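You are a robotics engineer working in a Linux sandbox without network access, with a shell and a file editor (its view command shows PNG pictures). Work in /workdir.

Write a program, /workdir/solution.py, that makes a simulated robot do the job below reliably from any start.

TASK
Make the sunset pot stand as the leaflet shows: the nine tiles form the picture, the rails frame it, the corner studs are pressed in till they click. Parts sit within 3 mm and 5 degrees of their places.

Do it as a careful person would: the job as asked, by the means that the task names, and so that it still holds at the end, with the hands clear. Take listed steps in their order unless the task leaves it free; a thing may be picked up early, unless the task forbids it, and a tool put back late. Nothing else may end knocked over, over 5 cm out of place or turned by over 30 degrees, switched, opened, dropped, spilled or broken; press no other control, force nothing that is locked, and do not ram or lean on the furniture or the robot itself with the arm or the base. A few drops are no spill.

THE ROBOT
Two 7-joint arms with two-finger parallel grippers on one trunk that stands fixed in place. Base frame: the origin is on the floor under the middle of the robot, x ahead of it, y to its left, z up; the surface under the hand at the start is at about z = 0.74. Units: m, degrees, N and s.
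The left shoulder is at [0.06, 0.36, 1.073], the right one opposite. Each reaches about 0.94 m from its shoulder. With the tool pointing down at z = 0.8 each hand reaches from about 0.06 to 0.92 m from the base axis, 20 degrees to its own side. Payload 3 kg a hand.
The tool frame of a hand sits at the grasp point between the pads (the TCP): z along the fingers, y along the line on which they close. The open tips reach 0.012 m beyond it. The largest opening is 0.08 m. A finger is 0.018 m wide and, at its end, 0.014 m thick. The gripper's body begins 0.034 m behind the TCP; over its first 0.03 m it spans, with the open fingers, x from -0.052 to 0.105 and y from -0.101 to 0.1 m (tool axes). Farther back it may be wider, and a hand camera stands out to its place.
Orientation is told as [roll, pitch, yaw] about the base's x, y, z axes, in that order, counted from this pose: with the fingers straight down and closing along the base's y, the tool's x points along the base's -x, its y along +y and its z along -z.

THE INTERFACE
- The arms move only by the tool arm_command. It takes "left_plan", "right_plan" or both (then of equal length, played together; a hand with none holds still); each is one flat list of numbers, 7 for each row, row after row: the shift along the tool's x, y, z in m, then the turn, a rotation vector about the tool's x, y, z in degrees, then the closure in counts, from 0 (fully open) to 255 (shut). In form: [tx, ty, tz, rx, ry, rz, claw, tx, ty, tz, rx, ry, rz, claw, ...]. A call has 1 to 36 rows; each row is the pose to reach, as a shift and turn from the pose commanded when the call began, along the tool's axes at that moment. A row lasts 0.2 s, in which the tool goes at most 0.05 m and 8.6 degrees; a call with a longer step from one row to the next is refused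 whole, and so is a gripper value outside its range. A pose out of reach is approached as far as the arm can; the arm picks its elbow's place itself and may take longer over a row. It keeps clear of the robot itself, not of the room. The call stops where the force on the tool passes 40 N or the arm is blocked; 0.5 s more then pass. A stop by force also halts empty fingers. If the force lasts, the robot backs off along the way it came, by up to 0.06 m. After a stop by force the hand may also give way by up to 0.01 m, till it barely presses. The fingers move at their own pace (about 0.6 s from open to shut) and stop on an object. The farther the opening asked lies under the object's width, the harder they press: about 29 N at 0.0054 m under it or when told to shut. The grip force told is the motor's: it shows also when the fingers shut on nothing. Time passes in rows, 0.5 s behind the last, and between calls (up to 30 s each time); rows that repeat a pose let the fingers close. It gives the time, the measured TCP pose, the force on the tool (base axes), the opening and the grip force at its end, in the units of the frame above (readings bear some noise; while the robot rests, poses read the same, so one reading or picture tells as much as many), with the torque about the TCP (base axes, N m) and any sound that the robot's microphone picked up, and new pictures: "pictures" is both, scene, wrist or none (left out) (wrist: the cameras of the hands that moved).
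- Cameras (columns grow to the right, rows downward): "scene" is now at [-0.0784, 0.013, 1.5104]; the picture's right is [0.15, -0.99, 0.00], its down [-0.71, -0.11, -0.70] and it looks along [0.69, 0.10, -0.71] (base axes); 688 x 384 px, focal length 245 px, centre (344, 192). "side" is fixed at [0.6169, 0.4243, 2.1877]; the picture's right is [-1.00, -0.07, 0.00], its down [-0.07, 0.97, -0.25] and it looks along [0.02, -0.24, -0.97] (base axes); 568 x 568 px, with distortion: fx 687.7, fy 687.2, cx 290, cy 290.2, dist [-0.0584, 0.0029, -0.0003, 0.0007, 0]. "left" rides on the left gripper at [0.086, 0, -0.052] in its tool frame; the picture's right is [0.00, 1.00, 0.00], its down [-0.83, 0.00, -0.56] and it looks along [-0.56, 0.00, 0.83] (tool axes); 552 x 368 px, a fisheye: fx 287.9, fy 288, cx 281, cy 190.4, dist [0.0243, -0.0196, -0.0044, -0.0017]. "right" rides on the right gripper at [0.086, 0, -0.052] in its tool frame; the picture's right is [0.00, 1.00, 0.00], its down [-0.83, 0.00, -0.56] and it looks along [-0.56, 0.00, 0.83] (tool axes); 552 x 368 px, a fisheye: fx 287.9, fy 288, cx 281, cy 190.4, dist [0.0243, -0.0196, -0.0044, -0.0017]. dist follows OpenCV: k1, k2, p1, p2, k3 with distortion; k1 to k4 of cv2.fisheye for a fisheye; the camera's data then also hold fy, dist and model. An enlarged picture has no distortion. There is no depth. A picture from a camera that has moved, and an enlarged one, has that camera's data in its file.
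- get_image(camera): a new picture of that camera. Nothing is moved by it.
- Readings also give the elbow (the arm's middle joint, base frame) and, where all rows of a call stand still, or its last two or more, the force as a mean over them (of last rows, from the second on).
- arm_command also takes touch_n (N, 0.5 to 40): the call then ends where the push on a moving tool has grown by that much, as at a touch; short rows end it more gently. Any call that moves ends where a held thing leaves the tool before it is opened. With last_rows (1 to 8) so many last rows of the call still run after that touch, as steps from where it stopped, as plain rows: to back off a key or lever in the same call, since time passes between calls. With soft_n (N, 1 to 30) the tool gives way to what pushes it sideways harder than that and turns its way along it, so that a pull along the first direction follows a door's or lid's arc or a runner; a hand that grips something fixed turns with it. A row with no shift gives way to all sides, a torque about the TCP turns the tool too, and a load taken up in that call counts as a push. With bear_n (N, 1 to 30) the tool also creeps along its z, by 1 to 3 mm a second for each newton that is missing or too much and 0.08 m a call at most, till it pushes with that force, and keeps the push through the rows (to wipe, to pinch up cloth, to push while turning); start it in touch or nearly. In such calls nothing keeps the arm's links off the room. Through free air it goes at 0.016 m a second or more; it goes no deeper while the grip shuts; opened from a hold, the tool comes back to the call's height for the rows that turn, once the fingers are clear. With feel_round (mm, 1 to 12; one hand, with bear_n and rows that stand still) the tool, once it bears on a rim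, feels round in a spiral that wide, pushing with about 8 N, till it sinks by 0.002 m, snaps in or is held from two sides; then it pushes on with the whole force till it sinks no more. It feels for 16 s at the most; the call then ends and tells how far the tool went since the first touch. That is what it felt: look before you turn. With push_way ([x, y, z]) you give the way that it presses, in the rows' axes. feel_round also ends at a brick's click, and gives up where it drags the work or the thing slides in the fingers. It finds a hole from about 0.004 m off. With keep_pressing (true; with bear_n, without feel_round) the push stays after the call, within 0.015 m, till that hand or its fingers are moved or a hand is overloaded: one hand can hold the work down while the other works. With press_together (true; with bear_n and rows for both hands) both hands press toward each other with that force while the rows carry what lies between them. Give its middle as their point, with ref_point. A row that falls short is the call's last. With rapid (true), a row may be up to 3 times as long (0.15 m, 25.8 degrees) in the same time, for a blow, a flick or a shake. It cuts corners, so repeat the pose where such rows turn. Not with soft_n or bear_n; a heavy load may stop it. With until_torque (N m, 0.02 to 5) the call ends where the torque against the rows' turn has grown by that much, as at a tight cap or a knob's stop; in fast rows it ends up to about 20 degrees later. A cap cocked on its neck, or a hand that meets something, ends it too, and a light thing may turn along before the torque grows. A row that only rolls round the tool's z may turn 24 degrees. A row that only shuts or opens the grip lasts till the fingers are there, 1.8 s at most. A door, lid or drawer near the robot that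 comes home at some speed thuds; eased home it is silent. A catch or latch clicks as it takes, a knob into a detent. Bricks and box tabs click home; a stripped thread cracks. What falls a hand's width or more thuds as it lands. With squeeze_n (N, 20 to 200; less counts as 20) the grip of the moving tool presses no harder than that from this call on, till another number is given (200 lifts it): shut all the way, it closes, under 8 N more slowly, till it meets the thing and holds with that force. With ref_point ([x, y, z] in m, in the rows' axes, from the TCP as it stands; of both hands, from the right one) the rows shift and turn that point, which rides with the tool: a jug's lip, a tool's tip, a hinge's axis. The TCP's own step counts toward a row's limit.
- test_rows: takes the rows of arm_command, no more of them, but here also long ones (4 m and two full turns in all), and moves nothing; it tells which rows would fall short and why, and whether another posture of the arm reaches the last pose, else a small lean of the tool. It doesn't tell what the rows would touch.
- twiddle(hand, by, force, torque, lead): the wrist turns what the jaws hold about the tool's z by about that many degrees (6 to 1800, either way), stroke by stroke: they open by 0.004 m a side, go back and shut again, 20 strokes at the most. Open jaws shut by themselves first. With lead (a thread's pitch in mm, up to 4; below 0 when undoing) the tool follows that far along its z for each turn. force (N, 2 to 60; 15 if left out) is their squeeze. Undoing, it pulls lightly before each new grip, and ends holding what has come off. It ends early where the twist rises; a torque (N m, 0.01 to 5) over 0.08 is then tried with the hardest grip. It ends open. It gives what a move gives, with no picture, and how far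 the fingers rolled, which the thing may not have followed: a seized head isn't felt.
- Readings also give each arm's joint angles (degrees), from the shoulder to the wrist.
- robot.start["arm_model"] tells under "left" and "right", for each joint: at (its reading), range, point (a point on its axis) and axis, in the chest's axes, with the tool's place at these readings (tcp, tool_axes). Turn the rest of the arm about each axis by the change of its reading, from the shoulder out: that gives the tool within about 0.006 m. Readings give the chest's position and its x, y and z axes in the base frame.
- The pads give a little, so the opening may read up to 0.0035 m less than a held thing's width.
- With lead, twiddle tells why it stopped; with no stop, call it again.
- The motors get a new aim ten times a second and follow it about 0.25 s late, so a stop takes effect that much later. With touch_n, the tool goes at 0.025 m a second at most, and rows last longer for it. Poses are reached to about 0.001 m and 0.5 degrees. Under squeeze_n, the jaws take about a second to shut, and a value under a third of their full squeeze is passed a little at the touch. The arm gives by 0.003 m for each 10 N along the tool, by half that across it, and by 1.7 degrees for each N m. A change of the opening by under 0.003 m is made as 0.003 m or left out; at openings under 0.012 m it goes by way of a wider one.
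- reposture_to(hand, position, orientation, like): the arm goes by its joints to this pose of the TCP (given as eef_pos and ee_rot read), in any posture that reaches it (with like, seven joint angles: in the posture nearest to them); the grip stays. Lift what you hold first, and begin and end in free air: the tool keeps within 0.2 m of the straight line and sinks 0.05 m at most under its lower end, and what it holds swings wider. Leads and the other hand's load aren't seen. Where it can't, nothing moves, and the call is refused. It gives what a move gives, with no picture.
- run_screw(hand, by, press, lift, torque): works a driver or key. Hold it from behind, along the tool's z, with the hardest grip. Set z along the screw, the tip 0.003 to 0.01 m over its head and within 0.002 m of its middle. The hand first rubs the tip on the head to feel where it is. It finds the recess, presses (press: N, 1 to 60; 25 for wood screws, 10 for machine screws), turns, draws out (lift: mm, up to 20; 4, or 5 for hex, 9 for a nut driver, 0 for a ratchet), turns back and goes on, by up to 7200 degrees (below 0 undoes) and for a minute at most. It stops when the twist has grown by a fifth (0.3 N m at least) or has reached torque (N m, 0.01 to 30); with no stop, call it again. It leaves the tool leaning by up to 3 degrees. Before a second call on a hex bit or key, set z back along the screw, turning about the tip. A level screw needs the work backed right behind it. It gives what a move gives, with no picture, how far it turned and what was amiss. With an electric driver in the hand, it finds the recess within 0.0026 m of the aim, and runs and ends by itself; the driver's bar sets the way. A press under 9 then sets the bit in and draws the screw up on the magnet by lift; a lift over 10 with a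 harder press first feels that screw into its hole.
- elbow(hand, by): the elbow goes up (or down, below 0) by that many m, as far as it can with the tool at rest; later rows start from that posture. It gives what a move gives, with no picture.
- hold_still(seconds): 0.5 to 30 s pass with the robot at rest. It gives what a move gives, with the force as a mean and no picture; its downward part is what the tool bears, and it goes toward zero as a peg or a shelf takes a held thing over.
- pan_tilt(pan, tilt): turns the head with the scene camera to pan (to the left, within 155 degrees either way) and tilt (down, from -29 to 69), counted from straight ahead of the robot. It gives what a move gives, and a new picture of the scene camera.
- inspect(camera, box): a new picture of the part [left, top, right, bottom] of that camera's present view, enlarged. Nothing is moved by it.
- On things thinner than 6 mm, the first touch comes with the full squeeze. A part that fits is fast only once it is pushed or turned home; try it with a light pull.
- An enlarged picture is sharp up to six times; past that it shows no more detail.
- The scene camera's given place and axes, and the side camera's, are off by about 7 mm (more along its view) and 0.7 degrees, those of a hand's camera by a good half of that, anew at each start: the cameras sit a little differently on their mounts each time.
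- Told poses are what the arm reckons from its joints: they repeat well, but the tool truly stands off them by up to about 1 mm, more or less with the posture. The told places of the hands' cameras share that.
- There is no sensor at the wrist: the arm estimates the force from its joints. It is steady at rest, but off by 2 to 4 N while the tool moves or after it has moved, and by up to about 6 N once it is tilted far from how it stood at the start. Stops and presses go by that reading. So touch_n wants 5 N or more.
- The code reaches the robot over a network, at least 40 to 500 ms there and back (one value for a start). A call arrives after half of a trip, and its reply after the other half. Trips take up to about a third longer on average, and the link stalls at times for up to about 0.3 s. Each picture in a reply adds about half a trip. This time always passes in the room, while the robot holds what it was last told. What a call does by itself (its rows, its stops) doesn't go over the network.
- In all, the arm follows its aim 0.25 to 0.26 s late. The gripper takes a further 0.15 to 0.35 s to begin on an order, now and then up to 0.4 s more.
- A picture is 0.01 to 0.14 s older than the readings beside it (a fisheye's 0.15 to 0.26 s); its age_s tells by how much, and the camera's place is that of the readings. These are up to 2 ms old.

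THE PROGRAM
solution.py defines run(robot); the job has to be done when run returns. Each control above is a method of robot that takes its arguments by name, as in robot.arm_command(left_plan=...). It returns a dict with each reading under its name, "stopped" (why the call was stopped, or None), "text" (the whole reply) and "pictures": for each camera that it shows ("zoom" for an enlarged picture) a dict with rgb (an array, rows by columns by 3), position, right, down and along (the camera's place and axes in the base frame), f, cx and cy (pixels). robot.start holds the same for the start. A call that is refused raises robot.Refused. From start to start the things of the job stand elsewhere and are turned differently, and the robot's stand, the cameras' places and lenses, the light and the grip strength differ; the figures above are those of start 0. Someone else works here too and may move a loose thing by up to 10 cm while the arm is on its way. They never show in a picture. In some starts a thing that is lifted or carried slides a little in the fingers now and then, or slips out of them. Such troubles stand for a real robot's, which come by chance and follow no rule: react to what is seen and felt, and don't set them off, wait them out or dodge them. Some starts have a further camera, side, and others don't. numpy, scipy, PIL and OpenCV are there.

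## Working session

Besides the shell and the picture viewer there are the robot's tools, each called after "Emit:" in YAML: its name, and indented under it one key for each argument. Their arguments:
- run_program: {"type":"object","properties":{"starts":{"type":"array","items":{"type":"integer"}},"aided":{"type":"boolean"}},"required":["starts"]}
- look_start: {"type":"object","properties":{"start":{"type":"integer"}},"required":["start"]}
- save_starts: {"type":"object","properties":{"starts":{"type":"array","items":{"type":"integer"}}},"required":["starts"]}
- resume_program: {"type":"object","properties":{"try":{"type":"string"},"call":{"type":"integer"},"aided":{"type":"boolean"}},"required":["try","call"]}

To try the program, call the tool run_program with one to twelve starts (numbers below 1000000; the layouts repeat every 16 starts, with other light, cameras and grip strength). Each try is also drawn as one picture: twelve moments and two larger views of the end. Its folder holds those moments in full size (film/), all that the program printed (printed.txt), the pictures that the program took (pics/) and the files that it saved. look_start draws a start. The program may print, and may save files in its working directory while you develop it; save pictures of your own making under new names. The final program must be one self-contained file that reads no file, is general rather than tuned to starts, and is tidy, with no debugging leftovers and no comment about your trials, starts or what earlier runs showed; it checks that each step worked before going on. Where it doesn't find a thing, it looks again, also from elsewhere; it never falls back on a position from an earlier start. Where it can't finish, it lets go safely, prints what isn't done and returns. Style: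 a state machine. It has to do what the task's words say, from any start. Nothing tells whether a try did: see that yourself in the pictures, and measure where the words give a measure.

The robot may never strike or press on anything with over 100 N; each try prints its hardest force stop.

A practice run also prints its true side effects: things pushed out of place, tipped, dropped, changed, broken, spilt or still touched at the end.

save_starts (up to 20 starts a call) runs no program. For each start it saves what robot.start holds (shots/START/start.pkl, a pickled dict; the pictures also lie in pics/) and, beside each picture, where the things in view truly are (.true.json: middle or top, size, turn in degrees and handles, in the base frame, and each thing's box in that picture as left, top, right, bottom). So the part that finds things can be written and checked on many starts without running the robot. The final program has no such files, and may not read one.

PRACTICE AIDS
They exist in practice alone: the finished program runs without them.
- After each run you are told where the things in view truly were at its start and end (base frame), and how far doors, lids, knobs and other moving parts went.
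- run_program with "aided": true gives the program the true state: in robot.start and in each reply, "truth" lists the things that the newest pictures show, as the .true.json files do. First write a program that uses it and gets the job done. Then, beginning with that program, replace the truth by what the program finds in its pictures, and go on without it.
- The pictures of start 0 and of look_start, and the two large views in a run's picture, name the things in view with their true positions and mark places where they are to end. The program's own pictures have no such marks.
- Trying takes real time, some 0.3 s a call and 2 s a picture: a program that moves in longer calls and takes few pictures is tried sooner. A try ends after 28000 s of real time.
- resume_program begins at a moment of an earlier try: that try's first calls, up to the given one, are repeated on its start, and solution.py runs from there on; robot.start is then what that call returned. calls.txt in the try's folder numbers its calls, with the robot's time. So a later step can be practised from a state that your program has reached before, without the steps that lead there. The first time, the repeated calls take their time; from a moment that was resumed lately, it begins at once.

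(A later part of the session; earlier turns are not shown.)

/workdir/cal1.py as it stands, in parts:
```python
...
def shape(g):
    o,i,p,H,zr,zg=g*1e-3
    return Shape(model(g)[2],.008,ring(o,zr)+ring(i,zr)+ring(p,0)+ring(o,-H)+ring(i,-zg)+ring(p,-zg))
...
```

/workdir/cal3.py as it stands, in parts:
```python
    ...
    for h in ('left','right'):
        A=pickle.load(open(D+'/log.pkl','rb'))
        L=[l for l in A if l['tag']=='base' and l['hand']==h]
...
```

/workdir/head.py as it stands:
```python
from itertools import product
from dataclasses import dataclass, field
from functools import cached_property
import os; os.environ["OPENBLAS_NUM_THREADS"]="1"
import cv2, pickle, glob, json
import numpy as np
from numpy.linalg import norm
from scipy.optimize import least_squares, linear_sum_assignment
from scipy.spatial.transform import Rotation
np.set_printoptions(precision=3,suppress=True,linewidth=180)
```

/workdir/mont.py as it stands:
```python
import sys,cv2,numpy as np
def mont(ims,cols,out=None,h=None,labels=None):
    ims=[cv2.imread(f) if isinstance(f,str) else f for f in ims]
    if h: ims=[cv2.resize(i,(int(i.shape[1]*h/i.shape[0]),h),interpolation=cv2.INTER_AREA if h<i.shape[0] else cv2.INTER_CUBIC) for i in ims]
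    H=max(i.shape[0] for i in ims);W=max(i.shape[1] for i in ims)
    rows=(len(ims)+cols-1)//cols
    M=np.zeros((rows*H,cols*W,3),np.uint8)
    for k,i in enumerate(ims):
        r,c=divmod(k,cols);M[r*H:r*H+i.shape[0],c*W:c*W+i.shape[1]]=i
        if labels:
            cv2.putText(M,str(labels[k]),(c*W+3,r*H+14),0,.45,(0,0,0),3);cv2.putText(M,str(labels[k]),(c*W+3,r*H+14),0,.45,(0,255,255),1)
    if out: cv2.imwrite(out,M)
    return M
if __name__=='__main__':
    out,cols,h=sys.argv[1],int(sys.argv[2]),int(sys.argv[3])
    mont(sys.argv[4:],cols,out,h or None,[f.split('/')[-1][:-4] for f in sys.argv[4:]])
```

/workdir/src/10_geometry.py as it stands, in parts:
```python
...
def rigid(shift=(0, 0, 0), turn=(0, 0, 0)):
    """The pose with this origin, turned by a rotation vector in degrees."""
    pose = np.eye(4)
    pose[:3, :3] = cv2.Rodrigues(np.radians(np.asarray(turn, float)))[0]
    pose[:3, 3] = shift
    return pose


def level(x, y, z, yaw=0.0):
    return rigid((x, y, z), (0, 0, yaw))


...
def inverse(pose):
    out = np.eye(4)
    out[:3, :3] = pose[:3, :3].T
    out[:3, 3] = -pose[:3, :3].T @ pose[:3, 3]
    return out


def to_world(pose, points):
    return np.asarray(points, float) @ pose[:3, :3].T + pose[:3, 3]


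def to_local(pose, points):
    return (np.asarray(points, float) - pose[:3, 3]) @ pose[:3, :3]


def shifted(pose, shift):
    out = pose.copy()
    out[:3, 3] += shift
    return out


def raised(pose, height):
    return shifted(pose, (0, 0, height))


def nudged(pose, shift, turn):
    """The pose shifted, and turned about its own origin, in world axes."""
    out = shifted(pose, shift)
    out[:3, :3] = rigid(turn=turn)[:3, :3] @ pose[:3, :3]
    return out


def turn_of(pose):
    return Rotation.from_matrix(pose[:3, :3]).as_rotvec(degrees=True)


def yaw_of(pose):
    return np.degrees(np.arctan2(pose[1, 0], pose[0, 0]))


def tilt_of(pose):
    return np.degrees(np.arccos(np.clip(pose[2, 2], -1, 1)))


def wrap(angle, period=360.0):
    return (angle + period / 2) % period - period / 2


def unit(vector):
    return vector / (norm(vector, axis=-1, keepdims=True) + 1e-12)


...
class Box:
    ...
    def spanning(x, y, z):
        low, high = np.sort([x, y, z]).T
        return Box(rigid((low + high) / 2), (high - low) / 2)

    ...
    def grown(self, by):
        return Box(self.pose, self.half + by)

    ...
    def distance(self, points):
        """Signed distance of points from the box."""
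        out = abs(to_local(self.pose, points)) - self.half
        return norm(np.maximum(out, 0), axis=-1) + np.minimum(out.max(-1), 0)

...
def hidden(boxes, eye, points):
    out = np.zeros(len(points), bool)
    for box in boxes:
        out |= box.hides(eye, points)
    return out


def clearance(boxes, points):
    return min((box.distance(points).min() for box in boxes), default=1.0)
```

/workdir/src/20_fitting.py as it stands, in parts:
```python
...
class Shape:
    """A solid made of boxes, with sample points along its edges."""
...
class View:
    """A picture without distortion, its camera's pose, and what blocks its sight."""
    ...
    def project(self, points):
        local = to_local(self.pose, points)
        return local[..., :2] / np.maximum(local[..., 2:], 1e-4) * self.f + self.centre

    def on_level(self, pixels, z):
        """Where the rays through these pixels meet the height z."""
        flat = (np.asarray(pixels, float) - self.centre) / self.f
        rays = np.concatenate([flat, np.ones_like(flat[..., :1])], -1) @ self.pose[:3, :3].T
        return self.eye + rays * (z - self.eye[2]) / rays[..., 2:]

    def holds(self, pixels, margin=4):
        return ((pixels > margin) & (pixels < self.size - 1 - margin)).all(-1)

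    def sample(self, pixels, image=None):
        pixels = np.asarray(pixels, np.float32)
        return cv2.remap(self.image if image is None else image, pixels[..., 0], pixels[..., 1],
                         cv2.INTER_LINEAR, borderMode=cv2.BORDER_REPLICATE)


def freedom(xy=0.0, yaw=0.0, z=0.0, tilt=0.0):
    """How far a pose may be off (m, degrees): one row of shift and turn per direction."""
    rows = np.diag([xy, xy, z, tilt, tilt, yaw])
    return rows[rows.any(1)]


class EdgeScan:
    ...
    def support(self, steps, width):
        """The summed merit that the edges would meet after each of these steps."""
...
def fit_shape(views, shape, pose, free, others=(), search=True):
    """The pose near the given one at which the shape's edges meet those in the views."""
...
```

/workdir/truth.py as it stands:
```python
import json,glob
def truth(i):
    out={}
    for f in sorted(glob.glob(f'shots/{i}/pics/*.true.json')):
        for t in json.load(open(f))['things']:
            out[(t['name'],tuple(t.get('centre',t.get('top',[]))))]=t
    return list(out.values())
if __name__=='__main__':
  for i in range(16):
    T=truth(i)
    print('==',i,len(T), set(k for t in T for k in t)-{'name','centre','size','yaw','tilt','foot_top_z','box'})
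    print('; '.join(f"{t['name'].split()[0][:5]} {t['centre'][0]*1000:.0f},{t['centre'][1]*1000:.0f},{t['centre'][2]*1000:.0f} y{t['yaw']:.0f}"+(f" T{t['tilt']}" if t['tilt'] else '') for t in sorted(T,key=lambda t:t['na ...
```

```bash
cd /workdir
cat > src/30_kit.py <<'E'


# --------------------------------------------------------------------------
# The kit and the hand, in metres
# --------------------------------------------------------------------------

def block(half_x, half_y, low, high):
    return Box.spanning((-half_x, half_x), (-half_y, half_y), (low, high))


def square_edges(half, z):
    corners = [np.array([a * half, b * half, z]) for a, b in ((1, 1), (-1, 1), (-1, -1), (1, -1))]
    return list(zip(corners, corners[1:] + corners[:1]))


def quarter_turns(axis):
    return [rigid(turn=90.0 * k * np.array(axis)) for k in range(4)]


# The base has its origin on the bed that takes the tiles; a groove and a rim run round the bed.
BASE_HALF, RIM_INNER, BED_HALF = 0.103, 0.0965, 0.0795
GROOVE_DEPTH, GROOVE_MIDDLE = 0.004, 0.088
BASE_THICK, BASE_HEIGHT = 0.012, 0.014
BASE = Shape(
    [block(BASE_HALF, BASE_HALF, -BASE_THICK, -GROOVE_DEPTH), block(BED_HALF, BED_HALF, -BASE_THICK, 0)]
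    + [Box.spanning((RIM_INNER, BASE_HALF), (-BASE_HALF, BASE_HALF), (-BASE_THICK, 0)).at(turn)
       for turn in quarter_turns((0, 0, 1))],
    0.008,
    square_edges(BASE_HALF, 0) + square_edges(RIM_INNER, 0) + square_edges(BED_HALF, 0)
    + square_edges(BASE_HALF, -BASE_THICK) + square_edges(RIM_INNER, -GROOVE_DEPTH)
    + square_edges(BED_HALF, -GROOVE_DEPTH))

TABLE_Z, BOARD_THICK = 0.74, 0.010
BOARD_HALF = np.array([0.16, 0.40])
BOARD = Shape([block(*BOARD_HALF, -BOARD_THICK, 0)], 0.012)

# Parts have their origin in the middle. A tile's x points to the picture's top, its y to the left.
TILE_HALF, TILE_THICK, TILE_PITCH = 0.026, 0.010, 0.053
RAIL_HALF, RAIL_HALF_LENGTH = 0.008, 0.0785
CAP_HALF, CAP_THICK, STEM_HALF, STUD_HEIGHT = 0.013, 0.009, 0.0078, 0.0255
STUD_LEAN = 72.0   # tilt of a stud that lies on its side
TILE = Shape([block(TILE_HALF, TILE_HALF, -TILE_THICK / 2, TILE_THICK / 2)], 0.003)
RAIL = Shape([block(RAIL_HALF_LENGTH, RAIL_HALF, -RAIL_HALF, RAIL_HALF)], 0.003)
STUD = Shape([block(CAP_HALF, CAP_HALF, STUD_HEIGHT / 2 - CAP_THICK, STUD_HEIGHT / 2),
              block(STEM_HALF, STEM_HALF, -STUD_HEIGHT / 2, STUD_HEIGHT / 2 - CAP_THICK)], 0.002)
E
cat > src/40_finding.py <<'E'


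# --------------------------------------------------------------------------
# Finding the things in pictures
# --------------------------------------------------------------------------

class TopView:
    """A view redrawn as seen from straight above, for things at the height z."""

    def __init__(self, view, z, x_range, y_range, cell):
        x, y = np.meshgrid(np.arange(*x_range, cell), np.arange(*y_range, cell), indexing="ij")
        self.cell, self.points = cell, np.dstack([x, y, np.full_like(x, z)])
        pixels = view.project(self.points)
        self.seen = view.holds(pixels, 1)
        self.seen &= ~hidden(view.blockers, view.eye, self.points.reshape(-1, 3)).reshape(x.shape)
        blur = 0.3 * cell * view.f / norm(self.points.mean((0, 1)) - view.eye)
        self.colour = view.sample(pixels, cv2.GaussianBlur(view.image, (0, 0), max(blur, 0.3))) + 1

    def inside(self, pose, half):
        return (abs(to_local(pose, self.points)[..., :2]) < half).all(-1)

    def tint(self, board):
        """Brightness, redness and blueness, all as logarithms against the board's own colour."""
        own = self.colour[self.inside(board, BOARD_HALF) & self.seen]
        pale = own[(own[:, 2] > 0.65 * own[:, 0]) & (own[:, 2] < own[:, 0])]
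        red, green, blue = np.log(self.colour / (np.median(pale, 0) if len(pale) > 50 else (225, 210, 180))).T
        return green.T, (red - green).T, (blue - green).T

    def stamp(self, half_length, half_width, yaw=0.0):
        """A filter that averages over a turned rectangle."""
        reach = int(np.hypot(half_length, half_width) / self.cell) + 1
        x, y = np.mgrid[-reach:reach + 1, -reach:reach + 1] * self.cell
        local = abs(to_local(level(0, 0, 0, yaw), np.dstack([x, y, 0 * x])))
        kernel = ((local[..., 0] < half_length) & (local[..., 1] < half_width)).astype(np.float32)
        return kernel / kernel.sum()


def peaks(score, least, radius, most):
    score, found = score.astype(np.float32), []
    while len(found) < most and score.max() > least:
        row, column = np.unravel_index(score.argmax(), score.shape)
        found.append((row, column))
        score = cv2.circle(np.ascontiguousarray(score), (int(column), int(row)), int(radius), least, -1)
    return found


def outlines(mask):
    found = cv2.findContours(mask.astype(np.uint8), cv2.RETR_EXTERNAL, cv2.CHAIN_APPROX_NONE)[0]
    return sorted(found, key=cv2.contourArea, reverse=True)


def opened(mask, size):
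    kernel = cv2.getStructuringElement(cv2.MORPH_ELLIPSE, (size, size))
    return cv2.morphologyEx(mask.astype(np.uint8), cv2.MORPH_OPEN, kernel)


def four_corners(outline):
    """Top left, top right, bottom right and bottom left corner of a four-sided outline."""
    points = outline[:, 0].astype(float)
    rough = [points[np.argmax(points @ way)] for way in ((-1, -1), (1, -1), (1, 1), (-1, 1))]
    sides = []
    for a, b in zip(rough, rough[1:] + rough[:1]):
        outward = unit(b - a)[::-1] * (1, -1)
        near = points[abs((points - a) @ outward) < 3].astype(np.float32)
        dx, dy, x, y = cv2.fitLine(near, cv2.DIST_HUBER, 0, 0.01, 0.01).ravel()
        x, y = (x, y) + 0.5 * outward
        sides.append(np.cross((x, y, 1), (x + dx, y + dy, 1)))
    corners = np.array([np.cross(sides[k - 1], sides[k]) for k in range(4)])
    return corners[:, :2] / corners[:, 2:]


def spot_empty_base(view):
    """A rough pose of the bare base: the one large square of warm wood colour."""
    z = TABLE_Z + BOARD_THICK + BASE_HEIGHT
    top = TopView(view, z, (0.5, 1.0), (-0.6, 0.7), 0.002)
    red, green, blue = np.moveaxis(top.colour, -1, 0)
    wood = top.seen & (blue < 0.62 * red) & (green < 0.88 * red) & (green > 0.55 * red) & (blue < green)
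    wood = cv2.morphologyEx(wood.astype(np.uint8), cv2.MORPH_CLOSE, np.ones((3, 3)))
    for outline in outlines(opened(wood, 41)):
        (column, row), size, angle = cv2.minAreaRect(outline)
        if all(abs(side * top.cell - 2 * BASE_HALF) < 0.04 for side in size):
            return level(*top.points[round(row), round(column)], wrap(-angle, 90))
    return None


class Leaflet:
    """Where the leaflet stands, and the nine tile faces in its view from above."""
    FACE = 24

    def __init__(self, wall, picture):
        self.wall = wall
        n = self.FACE
        self.faces = [picture[r * n:(r + 1) * n, c * n:(c + 1) * n] for r in range(3) for c in range(3)]

    @classmethod
    def read(cls, view):
        darkest, lightest = view.image.min(2), view.image.max(2)
        paper = np.percentile(darkest, 93)
        sheets = outlines(opened((darkest > 0.86 * paper) & (darkest > 0.86 * lightest), 3))
        if not sheets:
            return None
        sheet = cv2.fillConvexPoly(np.zeros(darkest.shape, np.uint8), cv2.convexHull(sheets[0]), 1)
        corners = four_corners(outlines(sheet)[0])
        drawings = [outline for outline in outlines(opened((sheet > 0) & (darkest < 0.6 * paper), 3))
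                    if 0.02 < cv2.contourArea(outline) / sheet.sum() < 0.2]
        if len(drawings) < 3:
            return None
        last = min(drawings, key=lambda outline: norm(outline[:, 0].mean(0) - corners[2]))
        size = 6 * cls.FACE
        frame = size * (0.5 + np.array([(-1, -1), (1, -1), (1, 1), (-1, 1)]) * BASE_HALF / BED_HALF / 2) - 0.5
        warp = cv2.getPerspectiveTransform(np.float32(four_corners(last)), np.float32(frame))
        picture = cv2.warpPerspective(view.image, warp, (size, size))
        picture = cv2.resize(picture, None, fx=0.5, fy=0.5, interpolation=cv2.INTER_AREA)
        if np.mean(picture.min(2) < 0.6 * picture.max(2)) < 0.5:
            return None
        right, left = view.on_level(corners[2:], TABLE_Z)
        foot = level(*(left + right) / 2, np.degrees(np.arctan2(*(left - right)[1::-1])) - 90)
        half = norm(left - right) / 2
        wall = Box.spanning((0, 0.1), (-half, half), (-0.01, 0.3)).at(foot @ rigid(turn=(0, LEAFLET_LEAN, 0)))
        return cls(wall, picture)

    def likeness(self, view, pose):
        """How well the tile at this pose matches each face (rows) at each quarter turn (columns)."""
        ticks = (0.5 - (np.arange(2 * self.FACE) + 0.5) / (2 * self.FACE)) * TILE_PITCH
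        x, y = np.meshgrid(ticks, ticks, indexing="ij")
        points = to_world(pose, np.dstack([x, y, np.full_like(x, TILE_THICK / 2)]))
        pixels = view.project(points)
        seen = view.holds(pixels, 0) & ~hidden(view.blockers, view.eye, points.reshape(-1, 3)).reshape(x.shape)
        seen = seen[::2, ::2][2:-2, 2:-2]
        if seen.mean() < 0.6:
            return np.zeros((9, 4))
        face = traits(cv2.resize(view.sample(pixels), None, fx=0.5, fy=0.5, interpolation=cv2.INTER_AREA), seen)
        return np.array([[face @ traits(np.rot90(drawn, k), seen) for k in range(4)] for drawn in self.faces])


def traits(face, seen):
    """A unit vector of a face's colours, of their layout and of its fine detail, whatever the light."""
    face = np.ascontiguousarray(face[2:-2, 2:-2])
    smooth = cv2.GaussianBlur(face, (0, 0), 0.7)
    detail = (smooth - cv2.GaussianBlur(face, (0, 0), 2.5))[seen]
    smooth = smooth[seen]
    kinds = smooth - smooth.mean(), smooth - smooth.mean(0), detail
    return unit(np.concatenate([unit(kind.ravel()) for kind in kinds]))


def spot_tiles(top, free, leaflet):
    """Rough poses of tiles: places where a disc looks like the middle of one of the faces."""
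    radius = int(0.021 / top.cell)
    rows, columns = np.nonzero(np.hypot(*np.mgrid[-radius:radius + 1, -radius:radius + 1]) <= radius)
    offsets = (np.c_[rows, columns, 0 * rows] - (radius, radius, 0))[(rows + columns) % 2 == 0]
    yaws = np.arange(0, 360, 10)
    patterns = []
    for face, yaw in product(leaflet.faces, yaws):
        at = np.float32((0.5 - to_local(level(0, 0, 0, yaw), offsets * top.cell) / TILE_PITCH) * len(face) - 0.5)
        patterns.append(cv2.remap(face, at[None, :, 1], at[None, :, 0], cv2.INTER_LINEAR)[0])

    def describe(discs):
        whole, layout = discs - discs.mean((1, 2), keepdims=True), discs - discs.mean(1, keepdims=True)
        return unit(np.hstack([unit(kind.reshape(len(discs), -1)) for kind in (whole, layout)]))

    vivid = cv2.blur(np.ptp(top.colour, axis=2) / top.colour.max(2), (radius, radius)) > 0.27
    usable = cv2.erode(np.uint8(top.seen), np.ones((2 * radius + 3,) * 2), borderValue=0) > 0
    rows, columns = np.nonzero(vivid & usable & free)
    score, best = np.zeros(top.seen.shape), np.zeros(top.seen.shape, int)
    patterns = describe(np.array(patterns)).T
    for start in range(0, len(rows), 2000):
        r, c = rows[start:start + 2000], columns[start:start + 2000]
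        match = describe(top.colour[r[:, None] + offsets[:, 0], c[:, None] + offsets[:, 1]]) @ patterns
        score[r, c], best[r, c] = match.max(1), match.argmax(1)
    return [level(*top.points[at] - (0, 0, TILE_THICK / 2), yaws[best[at] % len(yaws)])
            for at in peaks(score, 0.7, 0.04 / top.cell, 12)]


def spot_rails(top, free, board):
    """Rough poses of rails: bars of dark brown."""
    light, red, _ = top.tint(board)
    brown = (top.seen & free & (light < -0.5) & (red > 0.08) & (light + red < -0.3)).astype(np.float32)
    yaws, found = np.arange(0, 180, 4), []
    while len(found) < 5 and brown.sum() * top.cell ** 2 > 0.0012:
        cover = np.array([cv2.filter2D(brown, -1, top.stamp(RAIL_HALF_LENGTH + 0.004, RAIL_HALF + 0.002, yaw),
                                       borderType=cv2.BORDER_CONSTANT) for yaw in yaws])
        which, *at = np.unravel_index(cover.argmax(), cover.shape)
        if cover.max() < 0.55:
            break
        found.append(level(*top.points[tuple(at)], yaws[which]))
        brown[top.inside(found[-1], (RAIL_HALF_LENGTH + 0.01, RAIL_HALF + 0.01))] = 0
    return found


def whiteness(top, board):
    """From 0 to 1: as colourless as a stud, and lighter than the table."""
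    light, red, blue = top.tint(board)
    return (np.clip((blue - 0.04) / 0.04, 0, 1) * np.clip((0.3 - blue) / 0.05, 0, 1) * (red < 0.05)
            * np.clip((light + 0.2 + 4 * np.minimum(red + 0.085, 0.06)) / 0.1, 0, 1) * top.seen)


def spot_studs(top, free, board):
    """Rough places of studs: small white spots."""
    white = whiteness(top, board).astype(np.float32)
    inner, outer = (cv2.filter2D(white, -1, top.stamp(half, half)) for half in (0.012, 0.035))
    return [top.points[at] for at in peaks((inner - outer) * free, 0.25, 0.026 / top.cell, 8)]
E
sed -i 's/^TABLE_Z, BOARD_THICK = 0.74, 0.010/TABLE_Z, BOARD_THICK = 0.74, 0.010\nLEAFLET_LEAN = 25.0/' src/30_kit.py
cat > dev.py <<'E'
import glob as _g
exec(open('/workdir/head.py').read())
for _f in sorted(_g.glob('/workdir/src/[1-9]*.py')): exec(compile(open(_f).read(),_f,'exec'))
from mont import mont
from truth import truth
def draw(v,items,k=1,im=None):
    if im is None: im=cv2.resize(v.rgb[...,::-1],None,fx=k,fy=k,interpolation=cv2.INTER_CUBIC)
    for it in items:
        sh,pose=it[:2];col=it[2] if len(it)>2 else (255,0,255)
        P=to_world(pose,sh.points);P=P[~hidden([b.grown(-4e-4) for b in sh.at(pose)],v.eye,P)]
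        for u in v.project(P):
            if abs(u).max()<5000: cv2.circle(im,tuple(((u+.5)*k*8-4).astype(int)),6,col,-1,cv2.LINE_AA,3)
    return im
def crop(v,items,P,r,size=200):
    u=v.project(np.array(P));h=r*v.f/to_local(v.pose,P)[2];k=size/2/h
    M=np.array([[k,0,size/2-k*u[0]],[0,k,size/2-k*u[1]]]);im=cv2.warpAffine(v.rgb[...,::-1],M,(size,size),flags=cv2.INTER_CUBIC)
    for it in items:
        sh,pose=it[:2];col=it[2] if len(it)>2 else (255,0,255)
        Q=to_world(pose,sh.points);Q=Q[~hidden([b.grown(-4e-4) for b in sh.at(pose)],v.eye,Q)]
        for w in v.project(Q)@M[:,:2].T+M[:,2]:
            if abs(w).max()<5000: cv2.circle(im,tuple((w*8).astype(int)),5,col,-1,cv2.LINE_AA,3)
    return im
E
cat > tfind.py <<'E'
from dev import *
import time
A=[];W=[]
for D in sorted(glob.glob('runs/00[67]_*')):
    L=pickle.load(open(D+'/log.pkl','rb'))
    if not L: continue
    i=int(D.split('start')[1]);t0=time.time()
    b=spot_empty_base(View(L[0]['pic']));v=View(L[5]['pic']);b=spot_empty_base(v)
    f=fit_shape([v],BASE,b,freedom(.005,1,.008,.7))
    B=level(.79,round(f.pose[1,3]/.05)*.05,.764)
    X=inverse(v.told)@B@inverse(f.pose)@v.told
    V=[View(l['pic'],X) for l in L[1:4]]
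    bo=fit_shape(V,BOARD,shifted(B,(-.05,0,-.014)),freedom(.01,1))
    lf=Leaflet.read(View(L[4]['pic'],X))
    n=[]
    for v in V:
        top=TopView(v,.76,(.5,.99),(B[1,3]-.55,B[1,3]+.6),.002);free=~top.inside(B,.1)&(lf.wall.distance(top.points)>.015)
        n.append((len(spot_tiles(top,free,lf)),len(spot_rails(top,free,bo.pose)),len(spot_studs(top,free,bo.pose))))
    W.append(np.hstack([top.colour[::-1,330::-1,::-1].clip(0,255),np.repeat(whiteness(top,bo.pose)[::-1,330::-1,None]*255,3,2)]).astype(np.uint8))
    print(i,round(f.share,2),(X[:3,3]*1e3).round(0),turn_of(X).round(1),'board',((bo.pose-B)[:2,3]*1e3).round(1),round(bo.share,2),'wall',lf.wall.corners()[[0,2]][:,:2].ravel(),n,round(time.time()-t0,1))
    A.append(np.vstack([np.hstack(lf.faces[3*r:3*r+3]) for r in range(3)])[...,::-1].astype(np.uint8))
mont(A,8,'v/m.png',h=144);mont(W,3,'v/m2.png',h=190)
E
python3 tfind.py
```

```text
0 0.96 [-0.  2. -1.] [-0.1  0.  -0.4] board [-50.1   0.7] 0.62 wall [ 0.964 -0.215  0.959  0.208] [(12, 0, 8), (9, 2, 8), (0, 4, 8)] 3.2
1 0.97 [ 1. -1. -3.] [0.3 0.7 0.2] board [-50.3   0. ] 0.82 wall [ 0.975 -0.115  0.956  0.309] [(12, 0, 8), (12, 3, 8), (12, 3, 8)] 3.1
2 0.95 [-2.  4. -5.] [-0.2  0.4 -0.1] board [-41.1   0.9] 0.54 wall [ 0.938 -0.219  0.979  0.202] [(12, 0, 6), (12, 2, 8), (1, 4, 8)] 2.9
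35 0.98 [-5.  8.  9.] [ 0.1 -0.2 -0.3] board [-50.2  -0.7] 0.71 wall [ 0.957 -0.102  1.009  0.319] [(12, 0, 8), (12, 3, 8), (3, 4, 8)] 3.2
20 0.97 [3. 1. 4.] [ 0.2 -0.2 -0.5] board [-50.2   0.1] 0.71 wall [ 0.953 -0.064  0.995  0.358] [(12, 0, 8), (12, 3, 8), (1, 4, 8)] 3.3
21 0.96 [-13.   0.   4.] [-0.3 -0.2 -0.1] board [-50.2   0.2] 0.78 wall [ 0.955 -0.285  0.955  0.138] [(9, 0, 5), (12, 1, 8), (6, 4, 8)] 2.8
22 0.96 [ 7. -7.  2.] [-0.4 -0.6  0.1] board [-50.2   0. ] 0.79 wall [ 0.974 -0.239  0.97   0.184] [(10, 0, 8), (12, 3, 8), (3, 4, 8)] 3.6
23 0.97 [-0.  4. -3.] [-0.7  0.2  0.5] board [-50.2   0.2] 0.82 wall [ 1.003 -0.148  0.957  0.274] [(8, 0, 8), (12, 1, 8), (4, 4, 8)] 2.9
24 0.91 [ 3.  7. -0.] [ 0.1  0.4 -0.1] board [-50.2   0.7] 0.72 wall [ 0.933 -0.168  0.948  0.255] [(11, 0, 8), (12, 2, 8), (5, 4, 8)] 3.1
25 0.96 [-5.  3.  6.] [-0.6  0.9 -0.2] board [-50.2  -0.3] 0.66 wall [ 0.986 -0.196  0.973  0.227] [(10, 0, 8), (12, 2, 8), (5, 4, 8)] 3.1
27 0.95 [ 4.  6. -2.] [0.2 0.6 0.6] board [-50.1   0.9] 0.73 wall [ 0.96  -0.237  0.97   0.185] [(10, 0, 6), (12, 3, 8), (2, 4, 8)] 3.1
28 0.89 [ 1. -1. -4.] [-0.4  0.3 -0.5] board [-50.3   0.5] 0.77 wall [ 0.943 -0.166  0.99   0.255] [(12, 0, 8), (12, 3, 8), (2, 4, 8)] 3.3
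29 0.96 [14. -5.  1.] [-0.5 -0.1  0.1] board [-50.3   0.1] 0.8 wall [ 0.962 -0.168  0.95   0.256] [(10, 0, 8), (5, 2, 8), (1, 4, 8)] 3.1
30 0.94 [ 5. -2. -4.] [ 0.4 -0.4 -0.1] board [-50.1   0.9] 0.74 wall [ 0.951 -0.109  0.959  0.314] [(12, 0, 8), (12, 1, 8), (12, 4, 8)] 2.8
31 0.96 [4. 1. 8.] [-0.2 -0.3  0. ] board [-50.2  -0.1] 0.74 wall [ 0.93  -0.091  0.942  0.333] [(10, 0, 8), (9, 2, 8), (2, 4, 8)] 3.1
```

View /workdir/v/m.png

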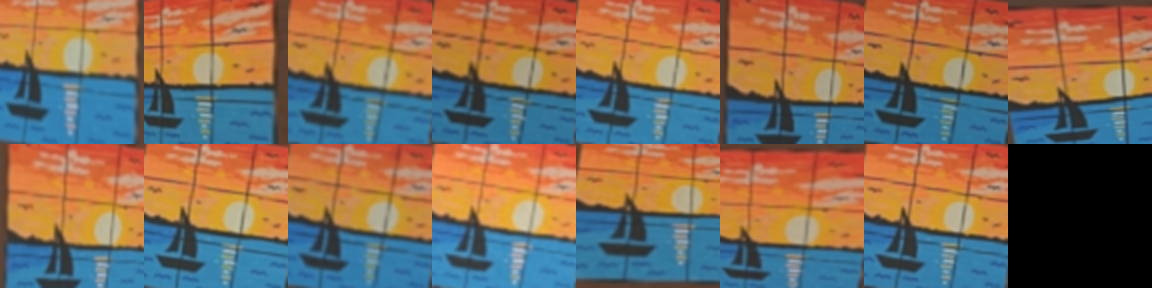

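View /workdir/v/m2.png

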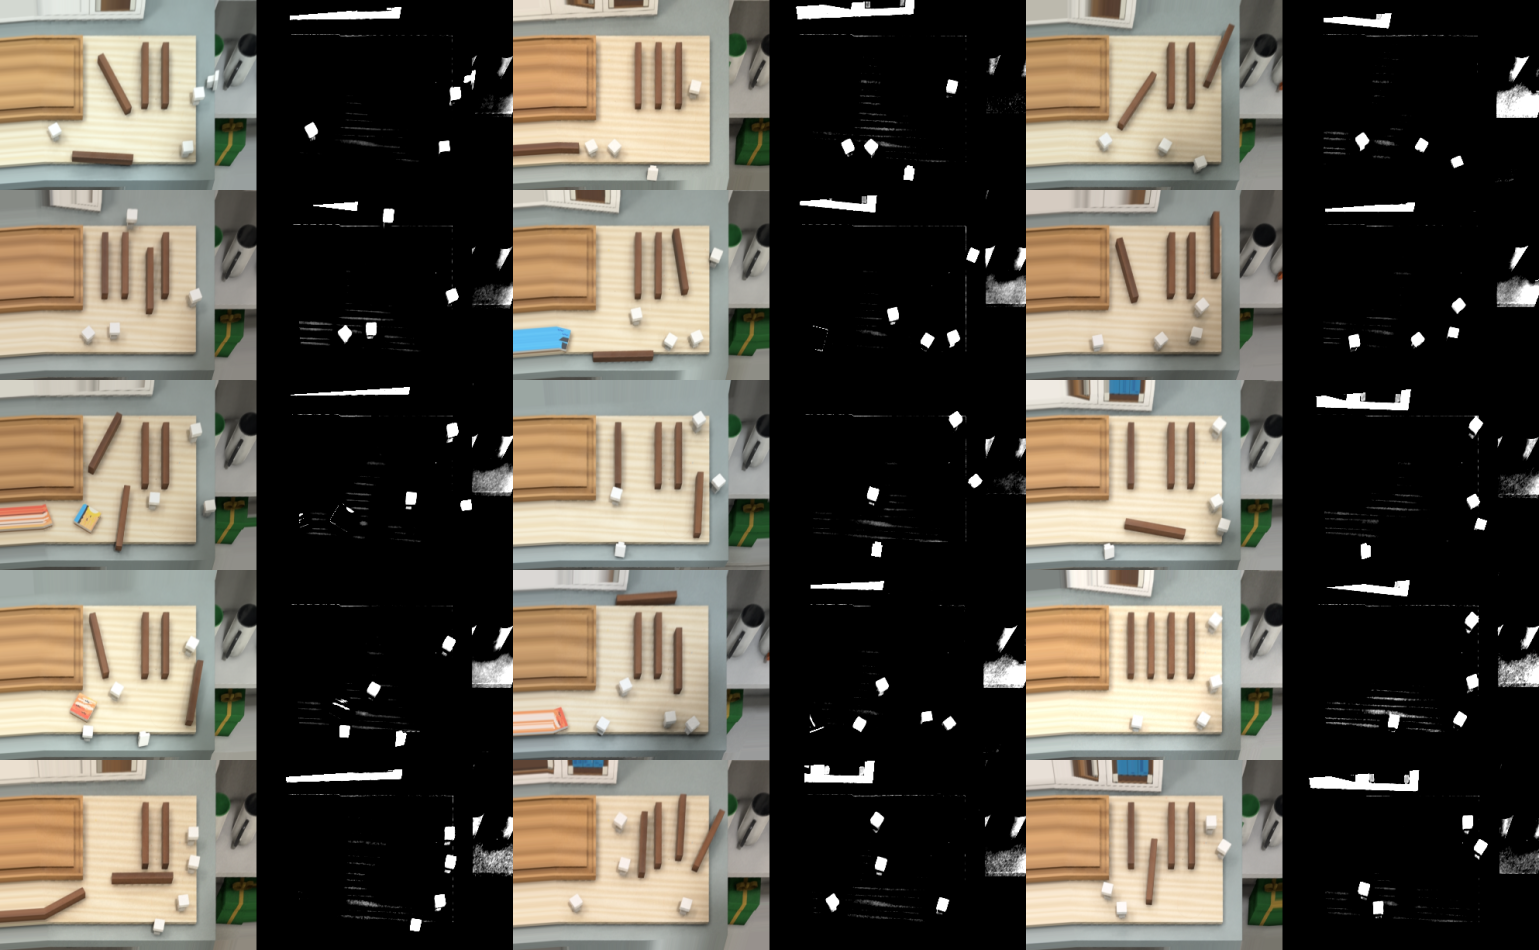

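```bash
cd /workdir; python3 - <<'E'
import re
s=open('src/40_finding.py').read()
s=s.replace("""        near = points[abs((points - a) @ outward) < 3].astype(np.float32)
        dx, dy, x, y = cv2.fitLine(near, cv2.DIST_HUBER, 0, 0.01, 0.01).ravel()""","""        near = points[norm(points - (a + b) / 2, axis=1) < 0.33 * norm(b - a)].astype(np.float32)
        dx, dy, x, y = cv2.fitLine(near, cv2.DIST_HUBER, 0, 0.01, 0.01).ravel()""")
s=s.replace('''class Leaflet:''','''def spot_table(view, board):
    """The table top round the board: the grey-green area, as a box."""
    top = TopView(view, TABLE_Z, (0.4, 1.1), (-0.8, 1.0), 0.004)
    light, red, blue = top.tint(board)
    green = (red < -0.1) & (red > -0.35) & (blue > 0.06) & (blue < 0.35) & (light > -0.8)
    area = outlines(opened(top.seen & green | top.inside(board, BOARD_HALF + 0.015), 5))[0][:, 0]
    rim = to_local(board, top.points[area[:, 1], area[:, 0]])
    low, high = np.percentile(rim, (2, 98), axis=0)
    return Box.spanning((low[0], 0.5), (low[1], high[1]), (-BOARD_THICK - 0.04, -BOARD_THICK)).at(board)


class Leaflet:''')
open('src/40_finding.py','w').write(s)
E
cat >> src/30_kit.py <<'E'


@dataclass(eq=False)
class Kind:
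    name: str
    shape: Shape
    count: int
    alike: list   # the turns that leave such a part looking the same


TILES = Kind("tile", TILE, 9, [np.eye(4)])
RAILS = Kind("rail", RAIL, 4, [end @ roll for end in quarter_turns((0, 0, 1))[::2] for roll in quarter_turns((1, 0, 0))])
STUDS = Kind("stud", STUD, 4, quarter_turns((0, 0, 1)))


@dataclass(eq=False)
class Part:
    kind: Kind
    pose: np.ndarray
    face: int = None   # for a tile, its place in the picture, row by row
    quality: float = 0.0

    @property
    def boxes(self):
        return self.kind.shape.at(self.pose)

    @property
    def middle(self):
        return self.pose[:3, 3]
E
cat > src/50_bench.py <<'E'


# --------------------------------------------------------------------------
# What lies where on the bench
# --------------------------------------------------------------------------

def resting(shape, pose, z):
    """The pose moved up or down till the shape stands on the height z."""
    return raised(pose, z - to_world(pose, shape.corners)[:, 2].min())


def along_sight(view, pose, z):
    """The pose moved along its line of sight till its middle is at the height z."""
    ray = pose[:3, 3] - view.eye
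    return shifted(pose, ray * (z - pose[2, 3]) / ray[2])


class Bench:
    def __init__(self, table, board, leaflet, base):
        self.table, self.board, self.leaflet, self.base = table, board, leaflet, base
        self.loose = []
        self.built = {}   # place -> the part there, posed in the base's frame

    @property
    def board_z(self):
        return self.board[2, 3]

    def built_parts(self):
        return [replace(part, pose=self.base @ part.pose) for part in self.built.values()]

    def ground(self):
        return [self.table, self.leaflet.wall] + BOARD.at(self.board)

    def stand(self):
        return BASE.at(self.base) + [box for part in self.built_parts() for box in part.boxes]

    def solids(self, without=None):
        return self.ground() + self.stand() + [box for part in self.loose if part is not without for box in part.boxes]

    def screens(self, without=None):
        """The solids, made a little smaller, so that they hide only what is surely behind them."""
        return [box.grown(-0.001) for box in self.solids(without)]

    def level_at(self, point):
        """The height of the ground or the stand at this place."""
        heights = np.arange(self.board_z + 0.04, self.board_z - BOARD_THICK, -0.0005)
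        column = np.c_[np.tile(point[:2], (len(heights), 1)), heights - 1e-4]
        solid = np.min([box.distance(column) for box in self.ground() + self.stand()], 0) < 0
        return heights[solid.argmax()] if solid.any() else self.board_z - BOARD_THICK

    def settled(self, view, shape, pose):
        """The pose moved along its line of sight to where the shape touches its support."""
        supports = self.ground() + self.stand()
        for z in np.arange(pose[2, 3] + 0.012, pose[2, 3] - 0.015, -0.0005):
            moved = along_sight(view, pose, z)
            if clearance(supports, to_world(moved, shape.skin)) < 0.0002:
                return moved
        return pose

    def fit_lying(self, view, shape, rough, yaw, tilt):
        """A tile or a rail near a rough pose, lying flat or leaning on an edge."""
        others = [box.grown(-0.004) for box in self.ground() + self.stand()]
        height = -shape.corners[:, 2].min()
        fits = []
        for z in {round(self.level_at(along_sight(view, rough, z)[:3, 3]), 4)
                  for z in self.board_z + height + np.array([-BOARD_THICK, 0, BASE_HEIGHT, BASE_HEIGHT + TILE_THICK])}:
            flat = fit_shape([view], shape, along_sight(view, rough, z + height), freedom(0.003, yaw), others)
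            sunk = clearance(self.ground() + self.stand(), to_world(flat.pose, shape.skin))
            if -0.0025 < sunk < 0.001:
                fits.append(flat)
        if max((fit.share for fit in fits), default=0) < 0.85:
            for lean in [(0, 0, 0)] + [to_world(turn, (tilt, 0, 0)) for turn in quarter_turns((0, 0, 1))]:
                start = nudged(rough, (0, 0, 0), lean)
                leaning = fit_shape([view], shape, start, freedom(0.003, yaw, 0.001, 0.35 * tilt), others)
                fits.append(replace(leaning, merit=0.9 * leaning.merit))
        best = max(fits, key=lambda fit: fit.merit)
        if tilt_of(best.pose) > 0.01:
            best = fit_shape([view], shape, self.settled(view, shape, best.pose),
                             freedom(0.002, 2, 0.0003, 2), others, search=False)
        return best

    def tile_near(self, view, rough):
        fit = self.fit_lying(view, TILE, rough, 6, 13)
        likeness = self.leaflet.likeness(view, fit.pose)
        second, first = np.sort(likeness.ravel())[-2:]
        if fit.share < 0.5 or first < 0.55 or first - second < 0.04:
            return None
        face, turns = np.unravel_index(likeness.argmax(), likeness.shape)
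        return Part(TILES, fit.pose @ level(0, 0, 0, 90 * turns), int(face), first + fit.merit)

    def rail_near(self, view, rough):
        fit = self.fit_lying(view, RAIL, rough, 2, 5)
        return Part(RAILS, fit.pose, quality=fit.merit) if fit.share > 0.6 else None

    def stud_near(self, view, top, spot):
        """The stud at a white spot: on its stem, on its side or on its cap."""
        white = whiteness(top, self.board) * (norm(top.points - spot, axis=2) < 0.03)
        others = [box.grown(-0.002) for box in self.ground() + self.stand()]

        def overlap(pose):
            outline = np.zeros(white.shape, np.uint8)
            for box in STUD.at(pose):
                cells = (view.on_level(view.project(box.corners()), spot[2]) - top.points[0, 0]) / top.cell
                cv2.fillConvexPoly(outline, cv2.convexHull(np.int32(np.rint(cells[:, 1::-1]))), 1)
            return (outline * white).sum() / max(np.maximum(outline * top.seen, white).sum(), 1)

        def attempt(tilt, yaw, spread):
            pose = level(*spot, yaw) @ rigid(turn=(0, tilt, 0))
            stands = []
            for z in self.board_z + np.array([0, -BOARD_THICK, BASE_HEIGHT + TILE_THICK]):
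                moved = along_sight(view, pose, resting(STUD, pose, z)[2, 3])
                if any(abs(self.level_at(moved[:3, 3] + off) - z) < 0.003
                       for off in ((0.007, 0.007, 0), (-0.007, -0.007, 0), (0.007, -0.007, 0), (-0.007, 0.007, 0))):
                    fit = fit_shape([view], STUD, moved, freedom(0.004, spread), others)
                    sunk = clearance(self.ground() + self.stand(), to_world(fit.pose, STUD.skin))
                    borne = self.level_at(fit.pose[:3, 3]) > z - 0.003
                    stands.append(Part(STUDS, fit.pose, quality=fit.share + 0.5 * overlap(fit.pose)
                                       - 0.15 * (sunk < -0.002 or not borne)))
            return stands

        found = attempt(0, 0, 14) + attempt(0, 45, 14)
        if max((part.quality for part in found), default=0) < 1.15:
            found += [part for yaw in range(0, 360, 30) for part in attempt(STUD_LEAN, yaw, 10)]
            found += attempt(180, 0, 14) + attempt(180, 45, 14)
        return max((part for part in found if part.quality > 0.8), key=lambda part: part.quality, default=None)

    def find_parts(self, views, kinds):
        """The loose parts that these views show, the best sighting of each."""
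        found = []
        low, high = self.table.corners().min(0), self.table.corners().max(0)
        for view in views:
            top = TopView(view, self.board_z + TILE_THICK, (low[0] - 0.04, min(high[0], 1.03)),
                          (low[1] - 0.04, min(high[1] + 0.04, 0.8)), 0.002)
            flat = top.points.reshape(-1, 3)
            known = [self.leaflet.wall.grown(0.004)] + [box for part in self.built_parts() for box in part.boxes]
            free = (self.table.distance(top.points) < 0.03) & ~hidden(known, view.eye, flat).reshape(top.seen.shape)
            for kind in kinds:
                if kind is TILES:
                    parts = [self.tile_near(view, rough) for rough in spot_tiles(top, free, self.leaflet)]
                elif kind is RAILS:
                    parts = [self.rail_near(view, rough) for rough in spot_rails(top, free, self.board)]
                else:
                    parts = [self.stud_near(view, top, spot) for spot in spot_studs(top, free, self.board)]
                for part in filter(None, parts):
                    corners = view.project(to_world(part.pose, kind.shape.corners))
                    part.quality -= 0.5 * (not view.holds(corners).all())
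                    free &= ~top.inside(part.pose, kind.shape.corners.max(0)[:2] + 0.003)
                    found.append(part)
        return distinct(found)


def distinct(parts):
    """One sighting for each part, and no more parts than the kit has."""
    kept = []
    for part in sorted(parts, key=lambda part: -part.quality):
        peers = [other for other in kept if other.kind is part.kind]
        twice = any(clearance(other.boxes, part.middle[None]) < 0.004 or (part.face, other.face) == (other.face,) * 2
                    and part.kind is TILES for other in peers)
        if not twice and len(peers) < part.kind.count:
            kept.append(part)
    return kept
E
cat > tfind.py <<'E'
from dev import *
import time,sys
A=[];W=[];NAMES='gull cloud flock shore sail sun bow stern wave'.split()
for D in sorted(glob.glob('runs/00[67]_*')):
    L=pickle.load(open(D+'/log.pkl','rb'))
    if not L: continue
    i=int(D.split('start')[1]);t0=time.time()
    if len(sys.argv)>1 and str(i) not in sys.argv: continue
    v=View(L[5]['pic']);b=spot_empty_base(v)
    f=fit_shape([v],BASE,b,freedom(.005,1,.008,.7))
    B=level(.79,round(f.pose[1,3]/.05)*.05,.764)
    X=inverse(v.told)@B@inverse(f.pose)@v.told
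    V=[View(l['pic'],X) for l in L[1:4]]
    bo=shifted(B,(-.05,0,-.014))
    lf=Leaflet.read(View(L[4]['pic'],X))
    tb=spot_table(View(L[0]['pic'],X),bo)
    be=Bench(tb,bo,lf,B);P=be.find_parts(V,(TILES,RAILS,STUDS));be.loose=P
    pickle.dump((tb.pose,tb.half,bo,lf.wall.pose,lf.wall.half,B,[(p.kind.name,p.pose,p.face) for p in P]),open(f'v/bench{i%16}.pkl','wb'))
    msg=[];worst=0
    for t in truth(i):
        k=t['name'].split()[1];c=[p for p in P if p.kind.name==k]
        p=min(c,key=lambda p:norm(p.middle-t['centre']));e=norm(p.middle-t['centre'])*1e3
        dy=wrap(yaw_of(p.pose@level(0,0,0,-90*(k=='tile')))-t['yaw'],{'tile':360,'rail':180,'stud':90}[k]);dt=wrap(tilt_of(p.pose)-t['tilt'],90 if k=='rail' else 360)
        if e>3 or abs(dy)>3 or abs(dt)>3 or (k=='tile' and NAMES[p.face]!=t['name'].split()[0]): msg.append(f"{t['name']}{t['centre'][:2]} e{e:.0f} y{dy:.0f} t{dt:.0f}")
        else: worst=max(worst,e)
    c=to_local(bo,tb.corners())
    print(i,[sum(p.kind is k for p in P) for k in (TILES,RAILS,STUDS)],[float(round(min(p.quality for p in P if p.kind is k),2)) for k in (TILES,RAILS,STUDS)],c.min(0)[:2],c.max(0)[1].round(3),f'{worst:.1f}mm {time.time()-t0:.0f}s',msg)
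    A.append(np.vstack([np.hstack(lf.faces[3*r:3*r+3]) for r in range(3)])[...,::-1].astype(np.uint8))
    for p in P:
        if p.kind is STUDS: W.append(crop(min(V,key=lambda v:norm(v.project(p.middle)-v.size/2)),[(STUD,p.pose)],p.middle,.028,110))
mont(A+W,15,'v/m.png',h=110)
E
sed -i 's/import dataclass, field/import dataclass, field, replace/' head.py; python3 tfind.py
```

```text
0 [9, 4, 4] [1.43, 0.62, 0.35] [-0.22  -0.458] 0.622 1.4mm 12s ['shore tile[0.599, 0.459] e3 y-2 t5', 'corner stud[0.599, -0.319] e138 y1 t0']
1 [8, 4, 4] [1.58, 0.73, 0.78] [-0.216 -0.458] 0.622 1.0mm 12s ['cloud tile[0.776, 0.581] e117 y110 t-9']
2 [8, 4, 4] [1.46, 0.65, 0.83] [-0.22  -0.458] 0.63 1.2mm 12s ['cloud tile[0.581, 0.23] e4 y2 t6', 'sail tile[0.912, 0.276] e122 y-85 t-16', 'corner stud[0.603, -0.294] e1 y3 t0', 'corner stud[0.589, 0.015] e1 y-3 t0']
35 [9, 4, 4] [1.44, 0.68, 0.87] [-0.216 -0.454] 0.626 1.3mm 11s ['corner stud[0.608, -0.066] e68 y-41 t0']
20 [9, 4, 4] [1.59, 0.68, 0.88] [-0.22  -0.456] 0.624 1.3mm 12s []
21 [9, 4, 4] [1.5, 0.79, 0.91] [-0.216 -0.454] 0.622 1.4mm 13s []
22 [9, 4, 4] [1.53, 0.71, 0.84] [-0.216 -0.454] 0.622 1.4mm 11s []
23 [9, 4, 4] [1.35, 0.74, 0.91] [-0.22 -0.46] 0.624 1.0mm 12s ['shore tile[0.814, 0.518] e8 y12 t-6']
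24 [8, 4, 4] [1.55, 0.61, 0.8] [-0.22  -0.458] 0.622 1.5mm 13s ['wave tile[0.573, 0.355] e88 y85 t-16', 'frame rail[0.606, -0.172] e194 y-80 t0', 'corner stud[0.664, -0.326] e63 y41 t0']
25 [9, 4, 4] [1.47, 0.68, 0.94] [-0.216 -0.454] 0.622 2.0mm 11s ['sun tile[0.573, 0.15] e3 y1 t-13']
27 [9, 4, 4] [1.5, 0.66, 0.34] [-0.22  -0.458] 0.626 1.5mm 12s ['frame rail[0.928, -0.287] e136 y86 t0', 'corner stud[0.598, -0.34] e58 y32 t0']
28 [8, 4, 4] [1.44, 0.64, 0.9] [-0.216 -0.458] 0.622 1.4mm 13s ['sun tile[0.583, 0.27] e111 y-106 t0', 'frame rail[0.795, -0.11] e52 y0 t0', 'corner stud[0.689, -0.324] e101 y43 t0']
29 [9, 4, 4] [1.6, 0.68, 0.87] [-0.216 -0.456] 0.624 1.2mm 14s ['frame rail[0.686, -0.156] e2 y-0 t3', 'corner stud[0.562, -0.199] e6 y-1 t0']
30 [9, 4, 4] [1.07, 0.64, 0.89] [-0.216 -0.458] 0.622 1.5mm 14s ['shore tile[0.569, 0.255] e19 y5 t2', 'frame rail[0.772, -0.175] e45 y2 t0']
31 [8, 4, 4] [1.55, 0.72, 0.99] [-0.216 -0.458] 0.622 1.5mm 14s ['wave tile[0.577, 0.394] e94 y-129 t-15']
```

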